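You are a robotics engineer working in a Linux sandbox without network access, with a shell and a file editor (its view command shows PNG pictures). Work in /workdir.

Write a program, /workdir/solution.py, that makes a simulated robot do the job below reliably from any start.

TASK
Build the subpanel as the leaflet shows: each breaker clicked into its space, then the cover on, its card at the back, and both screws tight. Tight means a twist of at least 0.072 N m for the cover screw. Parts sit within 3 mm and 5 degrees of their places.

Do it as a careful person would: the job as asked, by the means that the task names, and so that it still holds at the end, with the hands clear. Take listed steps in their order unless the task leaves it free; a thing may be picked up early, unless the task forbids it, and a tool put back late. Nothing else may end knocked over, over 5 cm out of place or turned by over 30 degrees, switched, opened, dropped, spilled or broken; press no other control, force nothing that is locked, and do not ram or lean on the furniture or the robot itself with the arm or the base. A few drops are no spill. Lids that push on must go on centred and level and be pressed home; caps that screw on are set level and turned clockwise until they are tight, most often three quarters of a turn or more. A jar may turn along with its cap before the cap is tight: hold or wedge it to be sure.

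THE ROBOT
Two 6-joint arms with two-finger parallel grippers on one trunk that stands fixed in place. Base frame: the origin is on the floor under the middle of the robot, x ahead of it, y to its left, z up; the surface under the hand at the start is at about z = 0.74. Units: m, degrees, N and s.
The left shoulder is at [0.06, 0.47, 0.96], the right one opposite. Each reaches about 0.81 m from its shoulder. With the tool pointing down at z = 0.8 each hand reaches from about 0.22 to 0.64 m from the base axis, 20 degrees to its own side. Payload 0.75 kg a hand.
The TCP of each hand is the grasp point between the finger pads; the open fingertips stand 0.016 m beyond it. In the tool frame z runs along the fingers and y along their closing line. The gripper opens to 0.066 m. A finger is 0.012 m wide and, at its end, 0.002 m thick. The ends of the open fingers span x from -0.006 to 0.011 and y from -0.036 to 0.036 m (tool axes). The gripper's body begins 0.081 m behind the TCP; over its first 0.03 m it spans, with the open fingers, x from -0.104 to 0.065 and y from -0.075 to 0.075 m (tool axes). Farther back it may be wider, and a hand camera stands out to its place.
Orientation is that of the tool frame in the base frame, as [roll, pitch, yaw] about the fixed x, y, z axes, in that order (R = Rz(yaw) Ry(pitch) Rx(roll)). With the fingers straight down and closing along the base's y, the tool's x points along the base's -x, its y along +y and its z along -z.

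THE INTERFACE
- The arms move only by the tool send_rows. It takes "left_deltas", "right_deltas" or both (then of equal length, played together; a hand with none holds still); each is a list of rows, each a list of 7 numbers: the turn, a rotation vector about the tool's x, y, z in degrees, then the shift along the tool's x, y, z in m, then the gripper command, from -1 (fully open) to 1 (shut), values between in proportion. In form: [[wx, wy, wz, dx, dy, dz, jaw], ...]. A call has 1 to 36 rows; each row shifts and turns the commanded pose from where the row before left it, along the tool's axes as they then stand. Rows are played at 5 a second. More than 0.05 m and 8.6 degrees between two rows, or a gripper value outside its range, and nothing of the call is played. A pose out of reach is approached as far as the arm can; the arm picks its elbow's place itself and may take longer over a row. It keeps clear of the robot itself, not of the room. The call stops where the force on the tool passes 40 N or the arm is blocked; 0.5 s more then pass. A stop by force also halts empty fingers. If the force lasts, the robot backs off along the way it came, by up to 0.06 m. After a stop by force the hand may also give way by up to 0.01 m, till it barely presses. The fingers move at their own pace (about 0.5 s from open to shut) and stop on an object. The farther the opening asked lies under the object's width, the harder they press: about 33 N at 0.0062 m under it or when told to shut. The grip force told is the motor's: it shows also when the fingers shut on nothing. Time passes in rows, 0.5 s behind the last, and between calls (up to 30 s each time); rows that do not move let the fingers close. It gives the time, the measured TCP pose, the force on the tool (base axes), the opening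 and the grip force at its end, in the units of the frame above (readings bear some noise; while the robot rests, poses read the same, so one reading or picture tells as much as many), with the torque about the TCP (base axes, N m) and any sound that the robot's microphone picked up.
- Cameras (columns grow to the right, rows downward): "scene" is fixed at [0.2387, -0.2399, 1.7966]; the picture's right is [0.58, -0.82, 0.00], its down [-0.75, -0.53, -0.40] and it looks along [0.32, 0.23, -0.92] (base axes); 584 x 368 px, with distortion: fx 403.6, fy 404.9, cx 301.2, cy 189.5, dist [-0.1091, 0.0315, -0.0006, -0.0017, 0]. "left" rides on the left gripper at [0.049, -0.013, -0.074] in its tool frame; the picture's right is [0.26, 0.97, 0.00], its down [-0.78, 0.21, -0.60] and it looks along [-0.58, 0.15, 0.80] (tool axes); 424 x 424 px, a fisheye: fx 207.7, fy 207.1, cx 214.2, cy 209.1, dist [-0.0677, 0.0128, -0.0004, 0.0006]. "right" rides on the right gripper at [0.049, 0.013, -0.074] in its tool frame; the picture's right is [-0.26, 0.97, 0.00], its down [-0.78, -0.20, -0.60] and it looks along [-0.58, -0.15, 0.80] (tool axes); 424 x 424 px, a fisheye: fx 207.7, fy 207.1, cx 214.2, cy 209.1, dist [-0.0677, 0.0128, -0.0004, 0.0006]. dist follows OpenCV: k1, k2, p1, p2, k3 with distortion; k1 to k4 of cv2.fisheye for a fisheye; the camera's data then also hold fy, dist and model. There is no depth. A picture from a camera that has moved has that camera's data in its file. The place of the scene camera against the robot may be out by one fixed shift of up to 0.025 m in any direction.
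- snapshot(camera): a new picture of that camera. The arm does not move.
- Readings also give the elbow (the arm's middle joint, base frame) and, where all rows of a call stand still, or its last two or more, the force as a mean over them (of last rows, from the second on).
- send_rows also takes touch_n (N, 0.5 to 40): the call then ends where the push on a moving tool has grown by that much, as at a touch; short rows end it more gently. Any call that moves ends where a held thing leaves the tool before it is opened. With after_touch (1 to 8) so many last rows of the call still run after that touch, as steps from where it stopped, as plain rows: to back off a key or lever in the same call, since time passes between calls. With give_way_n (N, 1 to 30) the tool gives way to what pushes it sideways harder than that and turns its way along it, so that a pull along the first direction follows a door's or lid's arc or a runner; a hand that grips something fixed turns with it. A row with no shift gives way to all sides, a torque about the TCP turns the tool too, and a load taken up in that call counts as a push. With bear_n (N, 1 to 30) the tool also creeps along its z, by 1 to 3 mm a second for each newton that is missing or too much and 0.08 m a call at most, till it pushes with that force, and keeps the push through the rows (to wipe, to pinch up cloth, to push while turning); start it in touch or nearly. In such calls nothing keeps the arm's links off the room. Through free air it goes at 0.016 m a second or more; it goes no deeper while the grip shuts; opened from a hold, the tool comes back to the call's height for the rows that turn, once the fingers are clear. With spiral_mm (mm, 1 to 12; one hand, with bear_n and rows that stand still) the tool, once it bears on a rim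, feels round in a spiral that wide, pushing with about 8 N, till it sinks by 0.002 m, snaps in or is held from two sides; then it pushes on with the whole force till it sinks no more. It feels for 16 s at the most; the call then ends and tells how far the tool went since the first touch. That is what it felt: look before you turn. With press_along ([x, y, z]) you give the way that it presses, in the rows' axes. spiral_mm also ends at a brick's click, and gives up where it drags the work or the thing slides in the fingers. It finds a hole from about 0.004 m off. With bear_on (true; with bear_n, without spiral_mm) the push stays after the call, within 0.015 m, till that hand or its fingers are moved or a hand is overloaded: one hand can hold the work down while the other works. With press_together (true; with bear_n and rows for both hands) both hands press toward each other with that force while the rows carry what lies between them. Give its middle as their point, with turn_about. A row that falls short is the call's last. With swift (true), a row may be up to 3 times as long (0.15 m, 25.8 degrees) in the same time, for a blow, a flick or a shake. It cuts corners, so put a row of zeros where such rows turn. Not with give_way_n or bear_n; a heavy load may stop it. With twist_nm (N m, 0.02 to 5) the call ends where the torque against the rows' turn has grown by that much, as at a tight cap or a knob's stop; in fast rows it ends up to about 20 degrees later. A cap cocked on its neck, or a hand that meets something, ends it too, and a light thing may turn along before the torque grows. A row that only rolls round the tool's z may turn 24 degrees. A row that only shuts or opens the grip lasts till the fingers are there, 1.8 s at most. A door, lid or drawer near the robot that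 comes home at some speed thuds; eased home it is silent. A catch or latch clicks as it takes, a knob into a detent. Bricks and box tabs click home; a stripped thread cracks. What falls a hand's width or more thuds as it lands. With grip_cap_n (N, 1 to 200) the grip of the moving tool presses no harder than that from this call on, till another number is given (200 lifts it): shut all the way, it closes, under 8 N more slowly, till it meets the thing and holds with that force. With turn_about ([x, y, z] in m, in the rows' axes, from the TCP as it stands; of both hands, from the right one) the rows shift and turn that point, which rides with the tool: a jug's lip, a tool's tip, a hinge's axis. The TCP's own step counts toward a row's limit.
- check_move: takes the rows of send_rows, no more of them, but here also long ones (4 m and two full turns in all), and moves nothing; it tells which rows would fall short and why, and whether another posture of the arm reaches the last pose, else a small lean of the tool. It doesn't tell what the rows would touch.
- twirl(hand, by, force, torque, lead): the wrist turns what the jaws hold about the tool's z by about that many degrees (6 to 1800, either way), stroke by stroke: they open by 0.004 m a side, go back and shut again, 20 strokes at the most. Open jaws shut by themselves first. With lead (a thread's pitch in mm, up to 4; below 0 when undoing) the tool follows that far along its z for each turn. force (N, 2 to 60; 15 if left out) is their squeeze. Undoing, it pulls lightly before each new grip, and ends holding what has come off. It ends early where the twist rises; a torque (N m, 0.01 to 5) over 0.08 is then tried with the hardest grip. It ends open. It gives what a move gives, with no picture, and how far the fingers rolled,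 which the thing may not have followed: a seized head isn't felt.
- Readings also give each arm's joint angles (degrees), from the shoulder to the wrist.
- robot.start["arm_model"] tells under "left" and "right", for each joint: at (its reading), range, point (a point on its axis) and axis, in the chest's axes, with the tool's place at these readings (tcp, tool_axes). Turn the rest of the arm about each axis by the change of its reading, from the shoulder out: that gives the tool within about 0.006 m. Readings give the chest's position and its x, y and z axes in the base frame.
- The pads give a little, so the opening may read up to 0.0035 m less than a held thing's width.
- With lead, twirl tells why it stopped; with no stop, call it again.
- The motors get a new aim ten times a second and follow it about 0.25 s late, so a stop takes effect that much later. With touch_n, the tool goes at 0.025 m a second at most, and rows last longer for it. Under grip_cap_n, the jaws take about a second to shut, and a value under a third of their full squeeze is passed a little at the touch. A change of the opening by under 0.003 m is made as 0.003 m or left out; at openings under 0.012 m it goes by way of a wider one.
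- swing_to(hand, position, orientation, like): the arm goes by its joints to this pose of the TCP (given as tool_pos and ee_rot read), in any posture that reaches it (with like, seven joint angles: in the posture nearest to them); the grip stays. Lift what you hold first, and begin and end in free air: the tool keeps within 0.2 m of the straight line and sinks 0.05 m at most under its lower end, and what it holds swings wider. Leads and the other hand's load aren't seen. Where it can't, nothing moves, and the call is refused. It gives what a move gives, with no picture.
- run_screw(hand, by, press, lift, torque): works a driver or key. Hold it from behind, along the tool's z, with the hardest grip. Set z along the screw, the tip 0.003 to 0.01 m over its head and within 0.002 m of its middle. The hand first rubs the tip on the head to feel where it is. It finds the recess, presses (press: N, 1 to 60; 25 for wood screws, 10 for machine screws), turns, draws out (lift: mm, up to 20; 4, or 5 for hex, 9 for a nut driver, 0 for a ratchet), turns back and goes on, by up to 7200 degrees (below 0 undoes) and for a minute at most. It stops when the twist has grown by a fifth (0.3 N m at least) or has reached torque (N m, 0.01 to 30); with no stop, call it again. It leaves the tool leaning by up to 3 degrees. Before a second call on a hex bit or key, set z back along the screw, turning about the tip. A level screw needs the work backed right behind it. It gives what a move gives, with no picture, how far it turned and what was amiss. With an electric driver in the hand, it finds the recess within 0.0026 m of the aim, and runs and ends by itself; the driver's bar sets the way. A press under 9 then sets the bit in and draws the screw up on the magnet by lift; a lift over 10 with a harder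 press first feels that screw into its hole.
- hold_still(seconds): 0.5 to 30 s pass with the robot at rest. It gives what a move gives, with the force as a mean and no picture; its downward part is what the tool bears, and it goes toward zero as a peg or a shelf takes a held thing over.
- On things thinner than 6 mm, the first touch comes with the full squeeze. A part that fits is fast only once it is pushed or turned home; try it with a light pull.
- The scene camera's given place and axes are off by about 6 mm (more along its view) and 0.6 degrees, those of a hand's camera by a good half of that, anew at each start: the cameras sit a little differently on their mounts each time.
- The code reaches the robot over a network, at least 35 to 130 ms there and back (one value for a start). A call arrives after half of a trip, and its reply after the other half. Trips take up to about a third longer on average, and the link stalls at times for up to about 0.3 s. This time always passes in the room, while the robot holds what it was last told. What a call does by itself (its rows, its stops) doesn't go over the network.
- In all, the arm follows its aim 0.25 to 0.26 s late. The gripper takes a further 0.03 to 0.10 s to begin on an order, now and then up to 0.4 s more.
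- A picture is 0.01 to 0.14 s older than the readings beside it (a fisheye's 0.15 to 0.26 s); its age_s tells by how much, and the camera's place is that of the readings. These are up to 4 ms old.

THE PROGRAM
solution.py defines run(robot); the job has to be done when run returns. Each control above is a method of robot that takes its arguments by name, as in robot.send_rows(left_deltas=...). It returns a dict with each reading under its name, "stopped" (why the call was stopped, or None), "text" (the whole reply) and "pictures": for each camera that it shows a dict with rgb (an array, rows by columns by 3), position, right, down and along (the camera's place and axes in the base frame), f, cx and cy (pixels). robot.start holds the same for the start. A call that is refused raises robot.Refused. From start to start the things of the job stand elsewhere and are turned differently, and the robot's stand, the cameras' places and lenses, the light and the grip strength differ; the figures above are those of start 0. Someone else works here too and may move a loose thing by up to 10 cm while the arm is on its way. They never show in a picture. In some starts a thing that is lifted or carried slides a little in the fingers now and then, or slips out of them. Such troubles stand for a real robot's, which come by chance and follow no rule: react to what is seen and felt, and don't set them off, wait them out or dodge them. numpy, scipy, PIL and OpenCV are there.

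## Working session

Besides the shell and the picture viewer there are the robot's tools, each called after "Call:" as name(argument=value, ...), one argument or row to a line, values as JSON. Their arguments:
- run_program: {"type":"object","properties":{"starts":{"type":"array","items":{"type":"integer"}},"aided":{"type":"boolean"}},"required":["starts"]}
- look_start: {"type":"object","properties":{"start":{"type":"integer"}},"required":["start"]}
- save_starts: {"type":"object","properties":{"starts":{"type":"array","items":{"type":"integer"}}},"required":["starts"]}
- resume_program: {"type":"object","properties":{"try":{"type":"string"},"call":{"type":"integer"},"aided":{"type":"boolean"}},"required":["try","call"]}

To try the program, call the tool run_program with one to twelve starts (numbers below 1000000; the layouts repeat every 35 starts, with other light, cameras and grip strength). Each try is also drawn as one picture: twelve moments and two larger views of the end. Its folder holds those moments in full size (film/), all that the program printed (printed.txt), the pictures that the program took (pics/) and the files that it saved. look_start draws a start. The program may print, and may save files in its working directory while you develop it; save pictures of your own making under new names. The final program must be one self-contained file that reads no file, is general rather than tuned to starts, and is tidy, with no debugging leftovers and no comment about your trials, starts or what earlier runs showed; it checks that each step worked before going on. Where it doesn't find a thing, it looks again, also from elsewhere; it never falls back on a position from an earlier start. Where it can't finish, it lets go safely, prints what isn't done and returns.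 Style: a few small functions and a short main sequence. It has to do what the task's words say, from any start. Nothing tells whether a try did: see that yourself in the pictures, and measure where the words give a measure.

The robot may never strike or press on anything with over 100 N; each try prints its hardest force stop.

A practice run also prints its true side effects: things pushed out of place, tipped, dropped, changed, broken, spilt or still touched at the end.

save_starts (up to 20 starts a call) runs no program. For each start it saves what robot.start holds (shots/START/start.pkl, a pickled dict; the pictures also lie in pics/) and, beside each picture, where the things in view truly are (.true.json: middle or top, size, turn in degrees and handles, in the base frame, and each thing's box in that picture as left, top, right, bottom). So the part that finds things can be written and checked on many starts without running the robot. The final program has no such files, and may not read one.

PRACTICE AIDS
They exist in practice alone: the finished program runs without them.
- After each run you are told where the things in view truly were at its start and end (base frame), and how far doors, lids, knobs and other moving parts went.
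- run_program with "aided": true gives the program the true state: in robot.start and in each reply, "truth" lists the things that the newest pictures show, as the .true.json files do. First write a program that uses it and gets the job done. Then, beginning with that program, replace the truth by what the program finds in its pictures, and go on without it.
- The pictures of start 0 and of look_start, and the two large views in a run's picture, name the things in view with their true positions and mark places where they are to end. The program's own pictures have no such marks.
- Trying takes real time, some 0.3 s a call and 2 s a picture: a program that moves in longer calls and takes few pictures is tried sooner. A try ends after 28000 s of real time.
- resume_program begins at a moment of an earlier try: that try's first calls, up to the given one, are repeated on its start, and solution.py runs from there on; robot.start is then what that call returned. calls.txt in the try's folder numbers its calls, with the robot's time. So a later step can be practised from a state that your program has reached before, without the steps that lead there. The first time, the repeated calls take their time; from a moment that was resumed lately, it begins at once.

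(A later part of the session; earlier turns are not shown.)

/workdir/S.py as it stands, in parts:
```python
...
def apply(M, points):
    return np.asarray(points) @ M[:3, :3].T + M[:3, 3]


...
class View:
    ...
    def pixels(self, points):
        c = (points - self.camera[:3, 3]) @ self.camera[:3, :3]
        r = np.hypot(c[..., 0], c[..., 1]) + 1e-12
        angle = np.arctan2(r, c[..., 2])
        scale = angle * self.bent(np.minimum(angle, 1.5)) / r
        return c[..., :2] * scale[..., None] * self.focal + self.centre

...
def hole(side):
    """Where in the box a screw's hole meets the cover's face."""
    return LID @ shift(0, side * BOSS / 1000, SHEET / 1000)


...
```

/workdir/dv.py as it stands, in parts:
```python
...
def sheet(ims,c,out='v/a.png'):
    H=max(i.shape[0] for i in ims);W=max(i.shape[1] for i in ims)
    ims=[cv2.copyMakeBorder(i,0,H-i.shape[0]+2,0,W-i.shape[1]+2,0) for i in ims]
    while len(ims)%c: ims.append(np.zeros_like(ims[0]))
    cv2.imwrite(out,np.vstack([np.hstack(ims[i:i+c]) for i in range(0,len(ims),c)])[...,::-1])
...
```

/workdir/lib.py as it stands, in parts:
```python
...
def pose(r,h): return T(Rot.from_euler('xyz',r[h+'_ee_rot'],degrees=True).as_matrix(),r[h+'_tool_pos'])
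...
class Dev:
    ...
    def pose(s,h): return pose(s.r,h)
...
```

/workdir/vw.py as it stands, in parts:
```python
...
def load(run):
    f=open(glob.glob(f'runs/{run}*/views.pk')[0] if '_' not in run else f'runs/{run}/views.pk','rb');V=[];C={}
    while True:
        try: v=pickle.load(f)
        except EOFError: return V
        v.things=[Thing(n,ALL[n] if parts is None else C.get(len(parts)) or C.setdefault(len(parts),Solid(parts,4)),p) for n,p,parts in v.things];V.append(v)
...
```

```bash
cd /workdir && cat src/i_arrange.py src/j_breakers.py; cat m_tap.py dev.py bundle.py
```

```text
# ---------------------------------------------------------------- arranging the bench

STATION = shift(0.32, -0.085, BENCH)
LOOSE = COLOURS + ("driver", "screw")
PINCHED = np.array([0.003, 0.003, 0.0005, 0.2, 0.2, 8])
TOP_GRIP = leaning(60.3 * Z, X, [0], 43, 15)[1]


def nearest_first(shop, thing):
    return sorted(shop.arms, key=lambda arm: norm(thing.middle - SHOULDER[arm.hand]))


def move(shop, thing, ups, good, keep_out=(), home=None):
    """Sets a thing down at a place that `good` accepts, if a hand can; tells whether it did."""
    others, grips = shop.others(thing), grips_for(thing)
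    for arm in shop.arms if thing.name in ("driver", "screw") else nearest_first(shop, thing):
        spots = free_spots(others + list(keep_out), thing.middle[:2] if home is None else home[arm.hand])
        spots = spots[abs(spots[:, 1] - shop.middle) < 0.56]
        spots = spots[norm((spots - SHOULDER["right"])[:, :2], axis=1) < {ready: 0.58, passed_over: 0.69}.get(good, 2)]
        for pair in zip(grips[::2], grips[1::2]):
            for grip in sorted(pair, key=lambda grip: strain(arm, thing.pose @ grip.frame)):
                for up in ups if can_grip(arm, thing, grip, others) else ():
                    place = find_place(arm, thing, grip, up, others, spots,
                                       lambda place: good(shop, place, others, 0.01), list(keep_out))
                    if place:
                        put(shop, arm, thing, take(shop, arm, thing, grip), place)
                        return True
    return False


def drag(shop, arm, thing, grip, goal):
    """Slides a thing over the bench by a grip, in short stretches with a look after each."""
    approach(shop, arm, thing, grip)
    lead = np.zeros(3)
    for _ in range(8 if abs(arm.grip(0) - grip.width) < min(0.005, 0.7 * grip.width) else 0):
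        away = gap(thing.pose, goal) * [1, 1, 0, 0, 0, 1]
        if norm(away[:2]) < 0.01 and abs(away[5]) < 12:
            break
        M = nudged(thing.pose, away / max(1, norm(away[:2]) / 0.09, abs(away[5]) / 30)) @ grip.frame
        held = inv(arm.tool) @ thing.pose
        arm.line(shift(*lead) @ M, 0.012, free=False)
        lead = np.clip((lead + M[:3, 3] - arm.tool[:3, 3]) * [0.7, 0.7, 0], -0.02, 0.02)
        log("drag lead", lead, arm.force)
        thing.pose = levelled(arm.tool @ held, BENCH)
        confirm(shop, arm.look(), thing, PINCHED, about=shift(*arm.tool[:3, 3]))
    arm.press([arm.tool], np.zeros(3))
    let_go(arm, grip)
    confirm(shop, arm.look(), thing)


def freeing_ways(shop, thing):
    """Shifts for a thing that has no grip: first those that give it some, then those toward a shoulder."""
    others, rated = shop.others(thing), []
    for length, angle in itertools.product((0.05, 0.09), range(0, 360, 15)):
        way = shift(*length * rot(Z, angle)[:, 0])
        there = thing.at(way @ thing.pose)
        if (there.middle[0] > 0.24 and abs(there.middle[1] - shop.middle) < 0.6
                and (astray(thing) or not in_the_way(others, thing, there.pose, 0.005))):
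            grips = sum(can_grip(arm, there, grip, others, 0.01) for arm in shop.arms for grip in grips_for(there)[:36])
            rated.append((min(norm(there.middle - at) for at in SHOULDER.values()) - 0.03 * min(grips, 8), way))
    return [way for _, way in sorted(rated, key=lambda option: option[0])]


def shove(shop, thing):
    """Slides a thing with the fingertips pressed on top of it; tells whether there was a way."""
    others, tips = shop.others(thing), [thing.middle]
    if thing.name == "cover":
        tips = apply(thing.pose, np.array([(x, y, 0) for x in (-0.05, 0.05) for y in (-0.075, 0.075)]))
    tips = [tip + (0.1 - thing.solid.cast(apply(inv(thing.pose), tip + 0.1 * Z), -thing.pose[2:3, :3])[0]) * Z for tip in tips]
    for way, arm, tip, (roll, slant, lean) in itertools.product(
            freeing_ways(shop, thing), shop.arms, tips, itertools.product((0, 90, -90), (0, 25, -25), (20, 35, 42, 50, 5))):
        M = lifted(pointing(arm.hand, tip, lean, slant, roll) @ inv(TIP), 0.006 * np.sin(np.radians(lean)))
        if all(reaches(arm, F, 3) and hand_at(F, 0).lowest > tip[2] - 0.004 and hand_at(F, 0).room(others) > 0.003
               for F in [M] + between(M, way @ M, 0.03)):
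            arm.grip(0)
            travel(shop, arm, lifted(M, 0.025))
            advance(arm, lifted(M, 0.01))
            if arm.line(M, 0.004, free=False):
                arm.press([M] * 3 + between(M, way @ M, 0.006), -(3.5 + 1.6 * WEIGHTS.get(thing.name, 1.0)) * Z)
            log("shoved", thing.name, way[:2, 3], gap(way @ M, arm.tool) * [1000, 1000, 1000, 1, 1, 1], arm.force)
            arm.line(raised(arm.hand, arm.tool, 0.03), free=False)
            survey(shop)
            return True
    return False


def ready(shop, breaker, others, margin=0.003):
    """Whether a breaker stands where the right hand can take it from above."""
    return (upright(breaker) and reaches(shop.right, breaker.pose @ TOP_GRIP.frame, 1000 * margin)
            and can_grip(shop.right, breaker, TOP_GRIP, others, margin))


def passed_over(shop, breaker, others, margin=0.003):
    """Whether a breaker stands where the right hand can take it by leaning."""
    return upright(breaker) and any(
        reaches(shop.right, breaker.pose @ grip.frame, 1000 * margin) and can_grip(shop.right, breaker, grip, others, margin)
        for grip in nose_grips(breaker, [35]))


def handy(shop, thing, others, margin=0.003):
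    """Whether a thing lies so that it is easily taken again."""
    arm = nearest_first(shop, thing)[0]
    grips = nose_grips(thing, [35 if upright(thing) else 55]) if thing.name in COLOURS else grips_for(thing)[:2]
    return any(reaches(arm, thing.pose @ grip.frame, 20) and can_grip(arm, thing, grip, others, margin) for grip in grips)


def put_aside(shop, thing, keep_out):
    if thing.name == "driver":
        return any(move(shop, thing, [X], good, keep_out, {"left": (0.1, 0.6), "right": (0.15, -0.7)})
                   for good in (driver_grip, handy))
    if thing.name == "screw":
        return move(shop, thing, [None], handy, keep_out, {"left": (0.45, 0), "right": (0.42, -0.5)})
    return move(shop, thing, [Z], ready, keep_out) or move(shop, thing, UPS[thing.name], handy, keep_out)


def make_room(shop, thing, keep_out=()):
    """Takes the nearest neighbour that can be moved away from a thing."""
    around = zone([thing.at(shift(x, y, 0) @ thing.pose) for x, y in itertools.product((-0.08, 0.08), repeat=2)])
    near = [other for other in shop.named(*LOOSE) if other is not thing and other.room([around]) < 0.01]
    return any(put_aside(shop, other, [around, *keep_out]) for other in sorted(near, key=lambda other: other.room([thing], 0.2)))


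def clear_away(shop, keep_out):
    """Moves as many loose things as it can out of some spaces."""
    for _ in range(12):
        blocking = [thing for thing in shop.named(*LOOSE) if thing.room(keep_out) < 0.012]
        if not (any(put_aside(shop, thing, keep_out) for thing in blocking)
                or any(make_room(shop, thing, keep_out) for thing in blocking)):
            return


def fish_out(shop, thing):
    """Takes a thing out of a tight place with a pinch that may be askew or brush a wall; tells whether it did."""
    others = shop.others(thing)
    spots = free_spots(others, (0.45, -0.35))
    for margin, skew, arm, grip in itertools.product(
            (0.003, 0.001, -0.001, -0.0025, -0.004), (0, 15, -15), shop.arms, tight_grips(thing.solid)):
        askew = grip._replace(frame=grip.frame @ TIP @ frame(rot(X, skew)) @ inv(TIP))
        if askew.frame[:3, 2] @ thing.pose[2, :3] < -0.45 and all(
                can_grip(arm, thing, askew._replace(opening=opening), others, margin) for opening in (grip.opening, grip.width - 0.01)):
            places = (find_place(arm, thing, grip, up, others, spots, lambda place: True, []) for up in UPS[thing.name] + [None])
            for place in filter(None, places):
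                take(shop, arm, thing, askew)
                put(shop, arm, thing, grip, place)
                return True
    return False


def pick_up_strays(shop):
    """Sets whatever has fallen onto other things back on the bench."""
    for _ in range(6):
        strays = [thing for thing in shop.named("driver", *COLOURS) if astray(thing)]
        strays += [screw for screw in shop.named("screw") if on_cover(screw) and not upright(screw)]
        if not strays:
            return
        if not (any(put_aside(shop, thing, []) for thing in strays)
                or any(fish_out(shop, thing) for thing in strays if thing.name != "screw")
                or any(make_room(shop, thing) or shove(shop, thing) for thing in strays)):
            break
    raise Setback("a fallen part cannot be taken")


def stand_ready(shop, colour):
    """A breaker of this colour that stands ready for the right hand."""
    for _ in range(8):
        breakers = sorted(shop.named(colour), key=lambda thing: norm(thing.middle - SHOULDER["right"]))
        lying = [breaker for breaker in breakers if not upright(breaker)]
        for breaker in breakers:
            if ready(shop, breaker, shop.others(breaker)):
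                return breaker
        if not (any(move(shop, breaker, [Z], ready) for breaker in breakers)
                or any(move(shop, breaker, [Z], passed_over) for breaker in breakers
                       if not passed_over(shop, breaker, shop.others(breaker)))
                or any(move(shop, breaker, [Z], handy) for breaker in lying)
                or any(move(shop, breaker, [-Y, Y, Z, X, -X], handy) for breaker in breakers
                       if not handy(shop, breaker, shop.others(breaker)))
                or any(make_room(shop, breaker) for breaker in breakers)
                or any(fish_out(shop, breaker) or shove(shop, breaker) for breaker in breakers)):
            break
    raise Setback(f"no {colour} breaker can be taken")


def station_box(shop):
    """Draws the box by its front wall to where both arms can work on it."""
    for _ in range(4):
        box = shop.one("box")
        away = gap(box.pose, STATION)
        if norm(away[:2]) < 0.015 and abs(away[5]) < 14:
            return
        way = between(box.pose, STATION, 0.012, 1)
        options = [(arm, grip) for grip in leaning((-78.5, 0, 54), X, (25, 35, 45), 2.5, 22) for arm in shop.arms
                   if all(reaches(arm, F @ grip.frame, 4) for F in [box.pose] + way)
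                   and reaches(arm, backed(box.pose @ grip.frame, 0.035))]
        if not options:
            break
        arm, grip = min(options, key=lambda option: sum(strain(option[0], F @ option[1].frame) for F in (box.pose, STATION)))
        hands = [hand_at(backed(F @ grip.frame, back), grip.opening) for F in (box.pose, STATION) for back in (0, 0.035)]
        clear_away(shop, [zone([box] + [box.at(shift(0, y, 0) @ STATION) for y in (-0.03, 0.04)]), zone(hands)])
        if in_the_way(shop.named(*LOOSE), box, STATION, 0):
            break
        drag(shop, arm, box, grip, STATION)
    raise Setback("the box cannot be drawn near")


# ---------------------------------------------------------------- the breakers

ORDER = (("green", 1.5), ("red", 3), ("blue", 4), ("yellow", 5), ("red", 6), ("blue", 7), ("red", 8))
NUDGES = np.array([(0, 0), (0, 0.6), (0, -0.6), (0.8, 0.3), (-0.8, -0.3), (0, 0), (0, 1), (0, -1), (1, -0.5), (-1, 0.5)]) / 1000
SEATED = np.array([0.002, 0.002, 0.002, 2, 2, 2])


def build_in(shop, part, place):
    """Makes a part a piece of the box."""
    box = shop.one("box")
    pieces = [(paint, apply(place, np.divide(corners, 1000)) * 1000) for paint, corners in part.solid.parts]
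    box.solid = Solid(box.solid.parts + pieces, 4)
    shop.use_up(part)
    next(other for other in shop.kit if other.name == "box").solid = box.solid


def sight_in(shop, arm, part, grip, guesses=()):
    """Corrects the box's pose and the grip on a part from one picture."""
    view = arm.look()
    grip = held_as(shop, arm, view, part, grip)
    confirm(shop, view, shop.one("box"), guesses=guesses)
    return grip


def press_home(arm, M):
    """Presses straight down toward a tool frame, harder while nothing gives way; tells whether it clicked."""
    snaps, force = arm.snaps, 0
    while arm.snaps == snaps and force < 38:
        height = arm.tool[2, 3] - M[2, 3]
        pushed = arm.press([lifted(M, max(0, height - 0.002))], -force * Z)
        log(f"press {force}", arm.force, (gap(M, arm.tool) * [1000, 1000, 1000, 1, 1, 1]).round(1))
        if not pushed or force > 11 and height > 0.007 and arm.tool[2, 3] - M[2, 3] > 0.007:
            break
        force = force / 2 if arm.tool[2, 3] - M[2, 3] < height - 0.003 else force + 4
    arm.press([arm.tool], np.zeros(3))
    return arm.snaps > snaps


def click_in(shop, breaker, grip, seat):
    """Lowers the held breaker beside its neighbour and presses it home; tells whether it clicked."""
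    arm, box = shop.right, shop.one("box")

    def hover(x, y, height, within):
        M = box.pose @ shift(x, y, height) @ seat @ grip.frame
        done = arm.line(M, 0.006) and (arm.settle(M, within, 4) < 3 or arm.settle(M, within, 4) < 5)
        note(shop, None, breaker, f"down {height}", arm.force, M @ inv(grip.frame), arm.tool @ inv(grip.frame))
        return done
    grip = sight_in(shop, arm, breaker, grip, guesses=ONE_SPACE_OFF)
    if not (hover(0, -0.004, 0.07, 1.5) and hover(0, -0.001, 0.018, 0.8)):
        return False
    for x, y in NUDGES[:5]:
        grip = sight_in(shop, arm, breaker, grip)
        if not hover(x, y, 0.014, 0.4):
            break
        if press_home(arm, box.pose @ shift(x, y, 0) @ seat @ grip.frame):
            return True
        arm.line(lifted(box.pose @ seat @ grip.frame, 0.018), 0.003, free=False)
    return False


def insert_breaker(shop, colour, space):
    station_box(shop)
    arm, breaker, box = shop.right, stand_ready(shop, colour), shop.one("box")
    seat = shift(0, 0.0254 * (4.5 - space), 0.013)
    take(shop, arm, breaker, TOP_GRIP)
    travel(shop, arm, box.pose @ shift(0, -0.004, 0.09) @ seat @ TOP_GRIP.frame, [(breaker, TOP_GRIP)])
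    for _ in range(2):
        if click_in(shop, breaker, TOP_GRIP, seat):
            let_go(arm, TOP_GRIP)
            breaker.pose = box.pose @ seat
            confirm(shop, arm.look(), breaker, SEATED)
            return build_in(shop, breaker, seat)
        arm.line(raised(arm.hand, arm.tool, 0.07), 0.006)
    raise Setback(f"the {colour} breaker does not click in")
import S,dev,os
from dev import *
def feel_in(arm, M, point, over, amp):
    onward = unit(M[:3, 2] * [1, 1, 0]);across=np.cross(Z,onward)
    steps = np.linalg.pinv(arm.jacobian(point)[:3] * [0, 1, 0, 1, 1, 0])
    wave = np.outer(amp * np.sin(np.radians(range(30, 361, 30))), ROLL)
    ahead, last, T = -0.0018, 1, []
    for k in range(36):
        at = gap(M @ point, arm.tool @ point)[:3]
        T.append('%.1f,%.1f,%.1f'%(1000*at@onward,1000*at@across,1000*at[2]))
        if at[2] < -0.0085 or ahead > 0.004 or k > 8 and at[2] > 0.003:
            break
        if at[2] > 0.003 or k==0:
            origin = arm.command - steps @ at
        stalled, last = at[2] > last - 0.0006 and at[2] <= 0.003, at[2]
        ahead += 0.0004 * stalled
        goal = origin + steps @ (ahead * onward + (at[2] - (0.002 if at[2]>.003 else over)) * Z)
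        T[-1]+='*'*int(stalled)
        arm.send(np.linspace(arm.command, goal, 13)[1:] + wave if stalled else [goal] * 3)
    log('  feel',*T,arm.force)
    return at[2] < -0.0085
def trials(shop,side):
    rng=np.random.default_rng()
    arm, box, (screw, planned) = shop.right, shop.one("box"), fetch_screw(shop)
    grip = take(shop, arm, screw, planned)
    check_hold(arm, screw, planned)
    place = over_hole(shop, grip, side) @ grip.frame
    travel(shop, arm, lifted(box.pose @ place, 0.02), [(screw, grip)])
    point=inv(grip.frame)
    for k in range(9):
        sight_in(shop, arm, screw, grip)
        onward = unit((box.pose @ place)[:3, 2] * [1, 1, 0]);across=np.cross(Z,onward)
        off=rng.normal(size=2)*.0006*(k>0);tilt=rng.choice([0,4]);over=rng.choice([.0015,.0025])
        advance(arm, shift(*-.0018*onward)@lifted(box.pose @ place, 0.011), 0.004)
        sight_in(shop, arm, screw, grip)
        tip=box.pose@place@point
        M=shift(*off[0]*onward+off[1]*across)@nudged(tip,np.r_[0,0,0,tilt*across])@inv(point)
        arm.settle(shift(*-.0018*onward)@lifted(M,.01),1,3,point)
        n=dev.R.n;ok=feel_in(arm,M,point,over,5)
        v=arm.look();t=[t for t in dev.R.truth if t['name']=='cover screw' and t['centre'][2]>.8 and norm(t['centre']-tip[:3,3])<.03]
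        log('TRIAL',side,k,ok,'off',(off*1000).round(1),'tilt',tilt,'over',over,'calls',dev.R.n-n,'true tilt',[x['tilt'] for x in t],arm.opening)
        note(shop,v,screw.at(arm.tool@point),'trial')
        if k>=6 and ok or t and t[0]['tilt']>25: break
        arm.line(lifted(arm.tool, M[2, 3] + 0.014 - arm.tool[2, 3]), 0.002, free=False)
    let_go(arm, grip._replace(opening=NARROW + 0.002))
    note(shop, arm.look(), screw.at(box.pose @ hole(side) @ shift(0, 0, -0.011)), "entered")
    shop.things.remove(screw);shop.kit.remove(next(part for part in shop.kit if part.name == "screw"));shop.screws[side]='down'
@guarded
def run(robot):
    dev.CAP=900;S.TRIES=2
    shop=Workshop(robot,KIT)
    if persist(shop,put_cover_on) and persist(shop,push_box):
        checkpoint(shop,'pushed')
        for side in (-1,1): persist(shop,trials,side)
"""dev harness: logging, checkpoints, resume"""
import S,pickle,os,time,traceback,copy
from S import *
np.set_printoptions(precision=4,suppress=True,linewidth=200)
MM=np.array([1000,1000,1000,1,1,1])
class Counting:
    def __init__(s,r): s._r=r;s.n=0;s.start=r.start;s.Refused=r.Refused;s.t=0;s.truth=[];s.seen={}
    def __getattr__(s,k):
        f=getattr(s._r,k)
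        def g(**a):
            s.n+=1
            if s.n>CAP: raise RuntimeError("call cap")
            r=f(**a);s.t=r.get('t',s.t)
            pickle.dump((s.n,k,a,{x:y for x,y in r.items() if x not in('pictures','truth')},[(x.hand,x.command) for x in ARMS]),TR);TR.flush()
            if k=='snapshot': s.truth=r.get('truth',[]);s.seen.update({(t['name'],tuple(t['centre'])):t for t in s.truth})
            elif r.get('stopped') or 'heard' in r['text'] or 'out of reach' in r['text']:
                log('   !!',k,r.get('stopped') or '',*[l[:150] for l in r['text'].split('\n') if 'heard' in l or 'out of reach' in l])
            return r
        return g
CAP=2300;ARMS=[];TR=None;R=None;LOG=None;VS=None;NV=0
def log(*a): print(f'[{R.n} {R.t:.0f}s]',*a,file=LOG,flush=True)
def g1(A,B): return (gap(A,B)*MM).round(1)
def note(shop,view,thing,tag,value='',before=None,pose=None):
    global NV
    pose=thing.pose if pose is None and thing is not None else pose;ex=[]
    if view is not None:
        v=copy.copy(view);v.__dict__.pop('tones',0);v.__dict__.pop('clear',0)
        v.tag=f'{NV} {tag} {thing.name if thing else ""}';v.things=([thing.at(thing.pose)] if thing else [])+[o.at(o.pose) for o in shop.things if o is not thing];v.truth=R.truth
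        v.things=[(t.name,t.pose,None if t.solid in S.SOLIDS.values() or t.name in('screw','holder','stand') else t.solid.parts) for t in v.things]
        pickle.dump(v,VS);VS.flush();ex.append(f'v{NV}');NV+=1
        if thing is not None and R.truth:
            t=min(R.truth,key=lambda t:norm(t['centre']-thing.middle));ex.append(f"truth {t['name']} {((t['centre']-thing.middle)*1e3).round(1)} tilt {t['tilt']}")
    log(tag,thing.name if thing else '',np.round(value,4) if not isinstance(value,str) else value,'' if before is None else g1(before,pose),*ex)
NS=0
def keep(views,shop):
    global NS
    W=[copy.copy(v) for v in views]
    for v in W: v.__dict__.pop('tones',0);v.__dict__.pop('clear',0)
    pickle.dump((W,{a.hand:a.mount for a in shop.arms},{a.hand:a.error for a in shop.arms},list(R.seen.values()),shop.things,shop.kit),open(f'survey{NS}.pkl','wb'));NS+=1;R.seen={}
    ARMS[:]=shop.arms
def checkpoint(shop,tag):
    for a in shop.arms: a.robot=None
    pickle.dump((R.n,shop),open(f'cp_{tag}.pkl','wb'));log('CHECKPOINT',tag)
    for a in shop.arms: a.robot=R
def restore(path):
    n,shop=pickle.load(open(f'/workdir/runs/{path}.pkl','rb'))
    for a in shop.arms: a.robot=R
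    for t in shop.things+shop.kit:
        for s in list(S.SOLIDS.values())+[S.SCREW,S.HOLDER,S.STAND]:
            if len(s.parts)==len(t.solid.parts) and [p for p,_ in s.parts]==[p for p,_ in t.solid.parts]: t.solid=s
    ARMS[:]=shop.arms
    if 'screws' not in shop.__dict__: shop.screws={s:'entered' if s in shop.entered else 'loose' for s in (-1,1)}
    for a in shop.arms: a.read(a.reply);a.__dict__.setdefault('carried',());a.__dict__.setdefault('swivelled',False)
    return shop
def begin(robot):
    global R,LOG,VS,TR
    TR=open('trace.pk','wb')
    R=Counting(robot);LOG=open('log.txt','w');VS=open('views.pk','wb');S.note=note;S.checkpoint=checkpoint;S.log=log;S.keep=keep
    return R
def guarded(f):
    def run(robot):
        try: f(begin(robot))
        except Exception as e: log(traceback.format_exc());print('EXC',repr(e)[:200])
        print('calls',R.n,'t',round(R.t),'cpu',round(time.process_time()))
    return run
"""bundle.py MAIN.py : self-contained solution.py with the dev harness"""
import sys,os
os.system('python3 /workdir/build.py')
out='import sys,types\n'
for n in ('S','dev'):
    out+=f"_m=sys.modules['{n}']=types.ModuleType('{n}');exec(compile({open(f'/workdir/{n}.py').read()!r},'/workdir/{n}.py','exec'),_m.__dict__)\n"
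open('/workdir/solution.py','w').write(out+open(sys.argv[1]).read())
```

```bash
cd /workdir && for s in 47 54 41 84; do echo == $s; grep -E "feel|TRIAL" runs/049_start$s/log.txt | cut -c1-330 | head -10; done
```

```text
== 47
[342 649s]   feel -1.6,0.4,11.3 -1.8,0.1,9.3 -1.4,-0.2,7.0 -1.3,-0.4,6.0 -1.6,-0.4,4.7 -3.0,0.3,2.9 -3.4,0.5,0.4 -3.3,0.2,-1.4 -3.4,0.1,-1.4* -3.5,-0.0,-1.4* -3.6,-0.2,-1.4* -3.8,-0.5,-1.3* -3.9,-0.7,-1.3* -3.9,-0.5,-1.4* -3.9,-0.6,-1.4* -3.9,-0.6,-1.5* -3.9,-0.6,-1.4* -4.0,-0.8,-1.4* -3.9,-0.5,-3.4 -4.1,-0.7,-4.9 -4.0,-0.8,-6.6
[343 649s] TRIAL -1 0 False off [0. 0.] tilt 0 over 0.0025 calls 27 true tilt [9] 0.0076
[373 693s]   feel -2.3,-0.6,9.9 -2.0,-0.5,9.5 -2.0,0.4,9.8 -1.9,0.4,9.8 -2.4,0.2,9.4 -2.5,0.2,9.3 -3.4,-0.0,8.1 -1.9,-0.1,5.8 -1.3,-0.6,4.6 -0.8,-0.5,2.5 -1.0,-0.5,1.1 -1.1,-0.4,-0.0 -1.3,-0.3,-1.6 -0.4,-0.1,-3.9 0.0,-0.4,-5.6 -0.4,-0.2,-6.8 -0.5,-0.2,-6.8* -0.4,-0.3,-6.9* -0.2,-0.5,-7.0* 0.3,-0.5,-8.4 0.3,-0.5,-8.4* 0.5,-0.3,-8
[374 693s] TRIAL -1 1 True off [-0.  0.] tilt 4 over 0.0015 calls 23 true tilt [32] 0.0024
[485 917s]   feel -3.8,-2.2,9.6 -2.2,-1.1,9.8 -1.4,-0.5,9.5 -0.8,0.6,9.5 -0.7,0.7,9.5 -0.7,0.6,9.4 -0.5,0.4,9.4 2.6,-2.1,8.2 5.5,-0.3,6.2 3.8,0.1,3.9 [-6.1  3.9 17.1]
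[486 917s] TRIAL 1 0 False off [ 0. -0.] tilt 4 over 0.0015 calls 10 true tilt [27] 0.0077
== 54
[339 660s]   feel -1.8,-0.3,11.3 -2.1,-0.4,9.2 -1.9,-0.0,6.7 -2.6,0.0,5.6 -2.0,0.0,3.5 -2.8,-0.2,1.9 -2.4,-0.1,-0.5 -2.4,-0.1,-2.1 -2.6,0.0,-2.6* -2.7,-0.1,-2.8* -2.3,-0.1,-2.9* -2.4,-0.0,-3.0* -2.2,0.1,-2.9* -2.0,0.1,-3.0* -1.6,0.1,-3.0* -1.5,0.1,-3.0* -1.3,0.0,-3.0* -1.1,0.0,-3.1* -1.1,-0.1,-3.1* -1.2,-0.0,-3.2* -1.2,-0.1,-3.1
[340 660s] TRIAL -1 0 False off [-0.  0.] tilt 0 over 0.0015 calls 24 true tilt [2] 0.0079
[364 693s]   feel -3.4,-0.4,10.3 -2.1,-0.4,10.0 -2.0,-0.3,10.0 -1.8,-0.3,9.9 -2.2,0.5,9.3 -2.1,0.5,9.2 -2.4,0.4,7.4 -1.7,0.0,6.3 -1.7,-0.1,4.2 -2.1,-0.0,1.8 -2.3,0.0,-0.1 -0.9,-0.2,-3.2 -0.8,-0.1,-3.3* -0.3,-0.1,-3.4* 0.5,0.0,-3.9* 1.2,0.1,-6.6 1.7,0.2,-10.0 [-2.4 -4.2  1.4]
[365 693s] TRIAL -1 1 True off [-0.3 -0.1] tilt 4 over 0.0025 calls 17 true tilt [9] 0.0079
[395 756s]   feel -2.5,0.5,10.3 -1.2,0.0,7.9 -0.2,-0.1,6.2 -1.3,-0.2,4.9 -2.1,0.0,3.5 -1.9,0.1,1.8 -2.1,0.1,0.1 -2.8,-0.1,-2.0 -2.3,0.3,-3.5 -2.3,0.2,-3.5* -2.1,0.2,-3.6* -1.3,0.3,-3.6* -1.2,0.4,-3.6* -1.1,0.3,-3.6* -0.8,0.5,-3.6* -0.8,0.4,-3.7* -0.8,0.4,-3.7* -0.7,0.4,-3.7* -0.8,0.7,-3.6* -0.7,0.8,-3.6* -0.6,0.9,-3.7* -0.7,0.8,
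[396 756s] TRIAL -1 2 False off [0.3 0.3] tilt 0 over 0.0015 calls 25 true tilt [7] 0.0079
[428 820s]   feel -3.4,1.3,9.4 -0.5,1.3,5.5 -0.5,-0.4,4.9 -2.4,-0.5,2.8 -2.3,-0.5,1.3 -2.9,-0.7,-0.2 -2.8,-0.4,-2.5 -2.9,-0.2,-3.9 -2.9,-0.1,-3.9* -2.4,0.0,-3.9* -2.0,0.1,-3.7* -1.9,0.0,-3.7* -1.0,-0.1,-4.0* -1.1,-0.1,-4.0* -0.8,-0.2,-4.0* -0.8,-0.0,-4.0* -0.5,-0.2,-4.1* -0.6,-0.2,-4.1* -0.3,-0.1,-4.2* -0.3,-0.1,-4.2* -0.3,-0.0,
[429 820s] TRIAL -1 3 False off [-0.3  0.8] tilt 0 over 0.0015 calls 24 true tilt [16] 0.0079
[470 895s]   feel -1.3,0.0,10.6 -1.9,0.0,10.2 -2.7,-0.3,9.9 -3.2,-0.2,9.5 -3.2,-0.3,9.4 -2.9,-0.4,9.3 -2.5,-0.5,9.3 -0.4,0.1,6.1 -0.1,0.2,4.9 -1.9,0.3,2.9 -2.2,0.1,1.6 -2.2,0.3,0.3 -2.3,0.0,-1.1 -2.7,0.3,-2.3 -3.4,0.2,-3.0 -3.1,0.1,-3.8 -3.3,0.1,-4.3* -3.0,0.1,-4.4* -2.6,0.0,-4.5* -2.5,0.2,-4.7* -1.9,0.0,-5.0* -1.6,-0.1,-5.1* -1
[471 895s] TRIAL -1 4 False off [-0.1 -1.2] tilt 0 over 0.0015 calls 32 true tilt [26] 0.0079
== 41
[496 1007s]   feel -2.7,0.1,9.9 -1.5,0.3,8.3 -0.8,0.4,6.0 -0.7,0.3,4.2 -2.1,-0.2,2.1 -2.2,-0.1,-0.3 -2.3,-0.2,-0.4* -1.9,-0.7,-0.4* -1.9,-0.8,-0.5* -1.9,-0.8,-0.5* -1.7,-0.8,-0.5* -1.6,-0.8,-0.6* -1.5,-0.8,-0.5* -1.6,-0.7,-0.5* -1.2,-0.7,-0.3* -1.2,-0.8,-0.4* -1.2,-0.7,-0.4* -1.2,-0.7,-0.4* -1.2,-0.7,-0.3* -1.0,-0.7,-0.4* -1.1,-
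[497 1007s] TRIAL -1 0 False off [ 0. -0.] tilt 0 over 0.0025 calls 22 true tilt [2] 0.0078
[527 1044s]   feel -5.1,-0.4,11.6 -3.2,-0.2,12.6 -1.8,0.3,13.3 -1.7,0.3,13.1 -2.3,0.4,12.8 -2.0,-0.3,10.4 -1.5,-0.2,9.4 -1.9,-0.1,8.1 -1.8,-0.3,5.4 -1.2,-0.2,2.2 -1.2,-0.1,1.3 -1.1,-0.0,0.1 -1.2,-0.2,-0.8 -0.6,0.1,-2.3 -0.7,-0.1,-3.1 -0.7,-0.1,-3.2* -0.1,-0.2,-5.4 -0.3,-0.0,-6.7 -0.2,0.3,-7.6 -0.2,0.1,-8.3 -0.3,0.1,-9.6 [-2.5 -1
[528 1044s] TRIAL -1 1 True off [1.2 0.7] tilt 0 over 0.0015 calls 21 true tilt [1] 0.0078
[560 1109s]   feel 0.2,-0.4,10.9 0.2,-0.3,9.9 -2.7,-0.2,7.2 -2.9,0.1,5.8 -1.7,0.1,3.1 -0.9,-0.0,1.7 -0.8,0.0,1.3* -0.6,0.4,0.4 -0.5,0.3,0.4* -0.2,0.1,-0.6 -0.1,0.2,-0.7* -0.1,-0.1,-0.5* -0.0,-0.1,-0.6* 0.2,-0.2,-0.6* 0.2,-0.1,-0.6* 0.4,0.1,-0.6* 0.4,0.0,-0.5* 0.3,0.0,-0.5* 0.7,0.1,-0.5* 0.7,-0.1,-0.5* 0.9,0.0,-0.6* 0.9,0.0,-0.5*
[561 1109s] TRIAL -1 2 False off [ 0.5 -0.5] tilt 0 over 0.0015 calls 24 true tilt [13] 0.0078
[577 1127s]   feel -2.5,0.3,11.2 -1.6,0.4,10.7 -2.2,0.3,10.2 -2.1,0.3,10.2 -2.1,0.3,10.2 -2.6,0.2,9.4 -2.0,-0.9,8.6 -1.8,-0.7,7.8 -1.5,-0.3,5.1 -1.6,0.1,3.5 [-1.  -1.7  1.2]
[578 1127s] TRIAL -1 3 False off [-1.4 -0.4] tilt 0 over 0.0015 calls 10 true tilt [10] 0.0078
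[601 1154s]   feel -1.5,0.3,9.7 -1.8,0.2,9.4 -2.8,-0.1,8.4 -2.8,-0.1,8.4 -2.7,-0.1,8.4 -2.5,-0.1,8.5 -1.7,0.2,7.0 -1.4,0.1,6.6 -1.3,-0.1,4.1 -1.2,-0.0,1.9 -1.5,0.1,-0.7 -2.3,0.1,-2.7 -2.2,-0.3,-5.2 -2.2,-0.3,-7.6 -2.2,-0.4,-8.8 [-0.6 -0.3  3.5]
[602 1154s] TRIAL -1 4 True off [-0.   0.6] tilt 4 over 0.0025 calls 15 true tilt [7] 0.0078
== 84
[566 1167s]   feel -1.8,0.7,7.9 -2.1,0.2,7.6 -1.0,-0.0,5.9 -1.1,-0.2,5.7 -2.4,-0.5,5.0 -3.5,-0.6,4.2 -3.5,-0.6,4.1 -2.5,-0.2,4.5 -2.4,-0.3,4.0 -1.2,0.3,1.1 -0.7,0.4,-0.0 -0.4,0.7,-0.8 -0.4,0.5,-2.2 -0.8,0.5,-2.9 -0.8,0.5,-3.2* -0.1,0.6,-5.8 -0.5,0.5,-6.6 -0.9,0.3,-7.3 -0.3,0.4,-9.2 [-3.7 -2.5  2.3]
[567 1167s] TRIAL -1 0 True off [0. 0.] tilt 4 over 0.0015 calls 19 true tilt [3] 0.0078
[605 1241s]   feel -1.3,-0.9,9.5 -2.0,-0.5,8.3 -2.5,-0.3,7.8 -2.9,0.4,7.6 -2.7,0.8,7.5 -2.7,0.8,7.4 -2.7,-0.1,7.3 -2.3,0.1,6.4 -1.1,-0.3,3.7 -1.7,0.2,1.8 -1.8,0.3,1.3* -0.8,0.2,0.2 -1.0,0.2,0.1* -0.8,0.4,-1.2 -0.7,0.5,-2.1 -0.6,0.4,-3.1 -0.7,0.5,-3.2* -1.0,-0.0,-4.4 -0.9,0.1,-4.6* -0.4,-0.1,-5.5 -0.5,-0.0,-5.8* -0.7,0.0,-6.5 -0.
[606 1241s] TRIAL -1 1 False off [0.9 0.7] tilt 4 over 0.0015 calls 34 true tilt [2] 0.0078
[624 1264s]   feel -1.6,-0.3,10.2 -1.6,0.0,10.3 -2.4,0.0,9.7 -2.0,0.0,8.7 -1.9,-0.1,8.7 -2.3,-0.1,8.2 -2.6,0.0,7.8 -2.3,-0.0,7.7 -2.2,-0.0,7.4 -1.4,-0.2,5.7 [-3.9 -2.2  1.2]
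[625 1264s] TRIAL -1 2 False off [-0.4  0.1] tilt 4 over 0.0025 calls 10 true tilt [4] 0.0078
[641 1285s]   feel -1.9,1.0,12.1 -0.7,-0.0,9.6 -1.4,-0.3,7.1 -2.4,-0.4,5.4 -1.7,-1.1,3.5 -1.9,-0.6,1.9 -1.7,-0.1,-0.4 -1.3,-0.1,-2.3 0.0,0.1,-5.3 -0.0,0.3,-5.8* 0.1,0.5,-8.4 -0.2,0.5,-8.9 [ 0.4 -0.5  6. ]
[642 1285s] TRIAL -1 3 True off [-0.6 -0.1] tilt 0 over 0.0015 calls 12 true tilt [10] 0.0078
[659 1308s]   feel -2.4,-0.2,10.5 -1.2,-0.0,7.3 -0.3,-0.5,5.1 -2.3,0.4,2.5 -2.9,0.4,1.0 -2.8,0.6,-0.9 -2.5,0.4,-3.2 -1.9,0.6,-4.8 -2.2,0.3,-6.6 -2.2,0.4,-7.6 -2.0,0.4,-8.1* -1.4,0.2,-8.7 [0.9 1.3 7.1]
[660 1308s] TRIAL -1 4 True off [-0.1 -0.3] tilt 0 over 0.0025 calls 12 true tilt [12] 0.0078
```

```bash
cd /workdir && cat t_v2.py; cat vw.py | head -40; for s in 85 87 79 72 75 80; do echo == $s; grep -E "on cover" runs/048_start$s/log.txt | cut -c1-150 | awk 'NR%3==1' | head -8; done; grep -l "on cover" runs/04[69]*/log.txt
```

```text
from vw import *
ims=[]
for a in sys.argv[4:]:
    r,*n=a.split(':')
    for v in chosen(load(r),n):
        th=v.things;c=th[0].middle if th[0].solid.radius<.12 else apply(v.tool,[.003,0,.03]);h=int(sys.argv[2]);sc=int(sys.argv[3])
        u=np.round(v.pixels(c)).astype(int);u=np.clip(u,h,423-h);im=cv2.resize((255*(v.rgb[u[1]-h:u[1]+h,u[0]-h:u[0]+h]/255.)**.8).astype(np.uint8),None,fx=sc,fy=sc,interpolation=cv2.INTER_CUBIC)
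        for p in v.pixels(outline(th[0],v,th[1:])[0]): cv2.circle(im,tuple(np.round((p-u+h+.5)*sc-.5).astype(int).tolist()),0,(0,255,0),-1)
        cv2.putText(im,v.tag,(3,14),0,.45,(255,255,0));ims.append(im)
sheet(ims,int(sys.argv[1]))
"""vw.py RUN cols half scale sel...   (sel: view numbers, a-b ranges or words; half 0 = whole picture)"""
from dv import *
import sys,glob
ALL={**SOLIDS,'screw':SCREW,'holder':HOLDER,'stand':STAND}
def load(run):
    f=open(glob.glob(f'runs/{run}*/views.pk')[0] if '_' not in run else f'runs/{run}/views.pk','rb');V=[];C={}
    while True:
        try: v=pickle.load(f)
        except EOFError: return V
        v.things=[Thing(n,ALL[n] if parts is None else C.get(len(parts)) or C.setdefault(len(parts),Solid(parts,4)),p) for n,p,parts in v.things];V.append(v)
def chosen(V,sel):
    ok=lambda i,v,k:(int(k.split('-')[0])<=i<=int(k.split('-')[-1])) if k[0].isdigit() else k in v.tag
    return [v for i,v in enumerate(V) if not sel or any(ok(i,v,k) for k in sel)]
def show(v,half,sc):
    th=v.things
    if half: im=overlay(v,th[:1],half,sc,.7,th[1:],th[0].middle if th[0].solid.radius<.12 else apply(v.tool,[.003,0,.04]))
    else:
        im=cv2.resize((255*(v.rgb/255.)**.8).astype(np.uint8),None,fx=sc,fy=sc)
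        for u in v.pixels(outline(th[0],v,th[1:])[0]): cv2.circle(im,tuple(np.round((u+.5)*sc-.5).astype(int).tolist()),0,(0,255,0),-1)
    cv2.putText(im,v.tag,(3,14),0,.45,(255,255,0));return im
if __name__=='__main__':
    sheet([show(v,int(sys.argv[3]),eval(sys.argv[4])) for v in chosen(load(sys.argv[1]),sys.argv[5:])],int(sys.argv[2]))
== 85
[1142 2200s] on cover screw 0.3332  v174 truth cover screw [ 2.9 -3.7 -8.2] tilt 86
[1151 2226s] on cover screw 0.25  v177 truth double breaker [-57.8 -64.5 -24.8] tilt 0
[1460 2824s] on cover screw 0.4005  v218 truth cover screw [12.3  0.7 -8.1] tilt 82
[1470 2854s] on cover screw 0.25  v221 truth double breaker [ 40.4 -69.5 -25. ] tilt 0
[1621 3148s] on cover screw 0.3508  v236 truth cover screw [12.2  0.3 -8.5] tilt 82
[1631 3176s] on cover screw 0.25  v239 truth double breaker [ 27.6 -68.9 -24.9] tilt 0
[1787 3475s] on cover screw 0.4121  v255 truth cover screw [12.7 -2.  -8.1] tilt 82
[1796 3500s] on cover screw 0.25  v258 truth double breaker [-47.1 -64.6 -24.8] tilt 0
== 87
[1237 2484s] on cover screw 0.3911  v169 truth cover screw [ 7.3 -7.5 -8.6] tilt 82
[1247 2513s] on cover screw 0.25  v172 truth double breaker [ 42.8 -72.2 -26.1] tilt 0
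[1672 3347s] on cover screw 0.25  v218 truth double breaker [ 30.1 -71.5 -25.8] tilt 0
[1828 3654s] on cover screw 0.25  v233 truth double breaker [ 42.  -72.1 -25.9] tilt 0
[1977 3952s] on cover screw 0.25  v248 truth double breaker [ 39.3 -72.  -26. ] tilt 0
[2128 4255s] on cover screw 0.25  v263 truth double breaker [ 40.9 -72.1 -25.5] tilt 0
[2286 4568s] on cover screw 0.25  v279 truth double breaker [ 37.1 -71.5 -26. ] tilt 0
== 79
[1597 3059s] on cover screw 0.4068  v220 truth cover screw [ 1.1  1.9 -8.6] tilt 86
[1606 3079s] on cover screw 0.25  v223 truth double breaker [ 36.9 -70.7 -25.8] tilt 0
[1930 3655s] on cover screw 0.5564  v262 truth cover screw [-1.2 -2.2 -1. ] tilt 82
[1940 3683s] on cover screw 0.25  v265 truth double breaker [ 36.1 -69.7 -26. ] tilt 0
== 72
== 75
== 80
[904 1711s] on cover screw 0.25  v146 truth single breaker [ 58.  49. -25.] tilt 0
[913 1734s] on cover screw 0.25  v149 truth double breaker [-36.1 -67.4 -26. ] tilt 0
[1243 2400s] on cover screw 0.25  v188 truth double breaker [ 33.1 -73.1 -25.7] tilt 0
[1594 3012s] on cover screw 0.3985  v221 truth cover screw [ 4.8 -7.6 -7.7] tilt 85
[1759 3296s] on cover screw 0.3212  v238 truth cover screw [-2.1  2.  -7.2] tilt 85
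[1913 3567s] on cover screw 0.288  v253 truth cover screw [-1.6  1.9 -8.3] tilt 87
[2072 3845s] on cover screw 0.2864  v268 truth cover screw [-1.7  1.4 -8. ] tilt 87
```

```bash
cd /workdir && export OMP_NUM_THREADS=1; rm -f v/a.png; cat > t_oc.py <<'E'
from vw import *
import glob
# collect on-cover view triples with a true screw nearby
sets=[]
for d in sorted(glob.glob('runs/04[689]_start*')):
    try: V=load(d[5:])
    except Exception as e: print(d,e);continue
    V=[v for v in V if 'on cover' in v.tag or 'inspect' in v.tag]
    G={}
    for v in V:
        if v.things[0].lowest>BENCH+.03: G.setdefault(tuple(v.things[0].pose.ravel().round(6)),[]).append(v)
    for g in G.values():
        box=[t for t in g[0].things if t.name=='box'][0]
        side=int(np.sign(apply(inv(box.pose),g[0].things[0].middle)[1]))
        h=(box.pose@hole(side))[:3,3]
        T={tuple(t['centre']):t for v in g for t in v.truth if t['name']=='cover screw' and norm(t['centre']-h)<.08}
        sets.append((d[5:],g,box,side,list(T.values())))
        print(len(sets)-1,d[5:],g[0].tag,len(g),side,[(((t['centre']-h)*1000).round(),t['tilt']) for t in T.values()])
pickle.dump([(a,g,b,s,T) for a,g,b,s,T in sets],open('v/oc.pkl','wb'))
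E
python3 t_oc.py 2>&1 | awk '!/\[\]$/' 
```

```text
0 048_start79 220 on cover screw 3 -1 [(array([-0.,  9.,  2.]), 86)]
2 048_start79 262 on cover screw 3 -1 [(array([-26.,   5.,   2.]), 82), (array([0., 9., 1.]), 87)]
4 048_start79 268 inspect screw 3 -1 [(array([-26.,   4.,   2.]), 82), (array([0., 8., 1.]), 87)]
8 048_start80 221 on cover screw 3 1 [(array([-5.,  7.,  3.]), 85)]
9 048_start80 238 on cover screw 3 1 [(array([-5.,  6.,  4.]), 85)]
10 048_start80 253 on cover screw 3 1 [(array([-4.,  6.,  3.]), 87)]
11 048_start80 268 on cover screw 3 1 [(array([-4.,  6.,  3.]), 87)]
12 048_start84 146 on cover screw 3 -1 [(array([ 9., 13.,  3.]), 82)]
13 048_start84 149 inspect screw 3 -1 [(array([ 9., 13.,  3.]), 82)]
14 048_start85 174 on cover screw 3 -1 [(array([ 2., 10.,  3.]), 86)]
16 048_start85 218 on cover screw 3 -1 [(array([ 2., -2.,  3.]), 82)]
18 048_start85 236 on cover screw 3 -1 [(array([ 3., -2.,  3.]), 82)]
20 048_start85 255 on cover screw 3 -1 [(array([ 3., -2.,  3.]), 82)]
22 048_start85 273 on cover screw 3 -1 [(array([ 3., -2.,  3.]), 82)]
24 048_start85 291 on cover screw 3 -1 [(array([ 2., 15.,  3.]), 82)]
26 048_start85 297 inspect screw 3 -1 [(array([ 1., 15.,  3.]), 82)]
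27 048_start87 169 on cover screw 3 -1 [(array([ 2., -4.,  2.]), 82)]
```

```bash
cd /workdir && export OMP_NUM_THREADS=1; rm -f v/a.png; cat > t_oc2.py <<'E'
from vw import *
sets=pickle.load(open('v/oc.pkl','rb'));ims=[]
for k in map(int,sys.argv[1:]):
    a,g,box,side,T=sets[k];h=(box.pose@hole(side))[:3,3]
    for v in g:
        u=np.round(v.pixels(h)).astype(int);H=50;u=np.clip(u,H,423-H)
        im=cv2.resize(v.rgb[u[1]-H:u[1]+H,u[0]-H:u[0]+H],None,fx=2.2,fy=2.2,interpolation=cv2.INTER_CUBIC);cv2.putText(im,str(k),(3,14),0,.45,(255,0,0));ims.append(im)
sheet(ims,6)
E
python3 t_oc2.py 0 2 8 10 12 14 16 27
```

```text
(no output)
```

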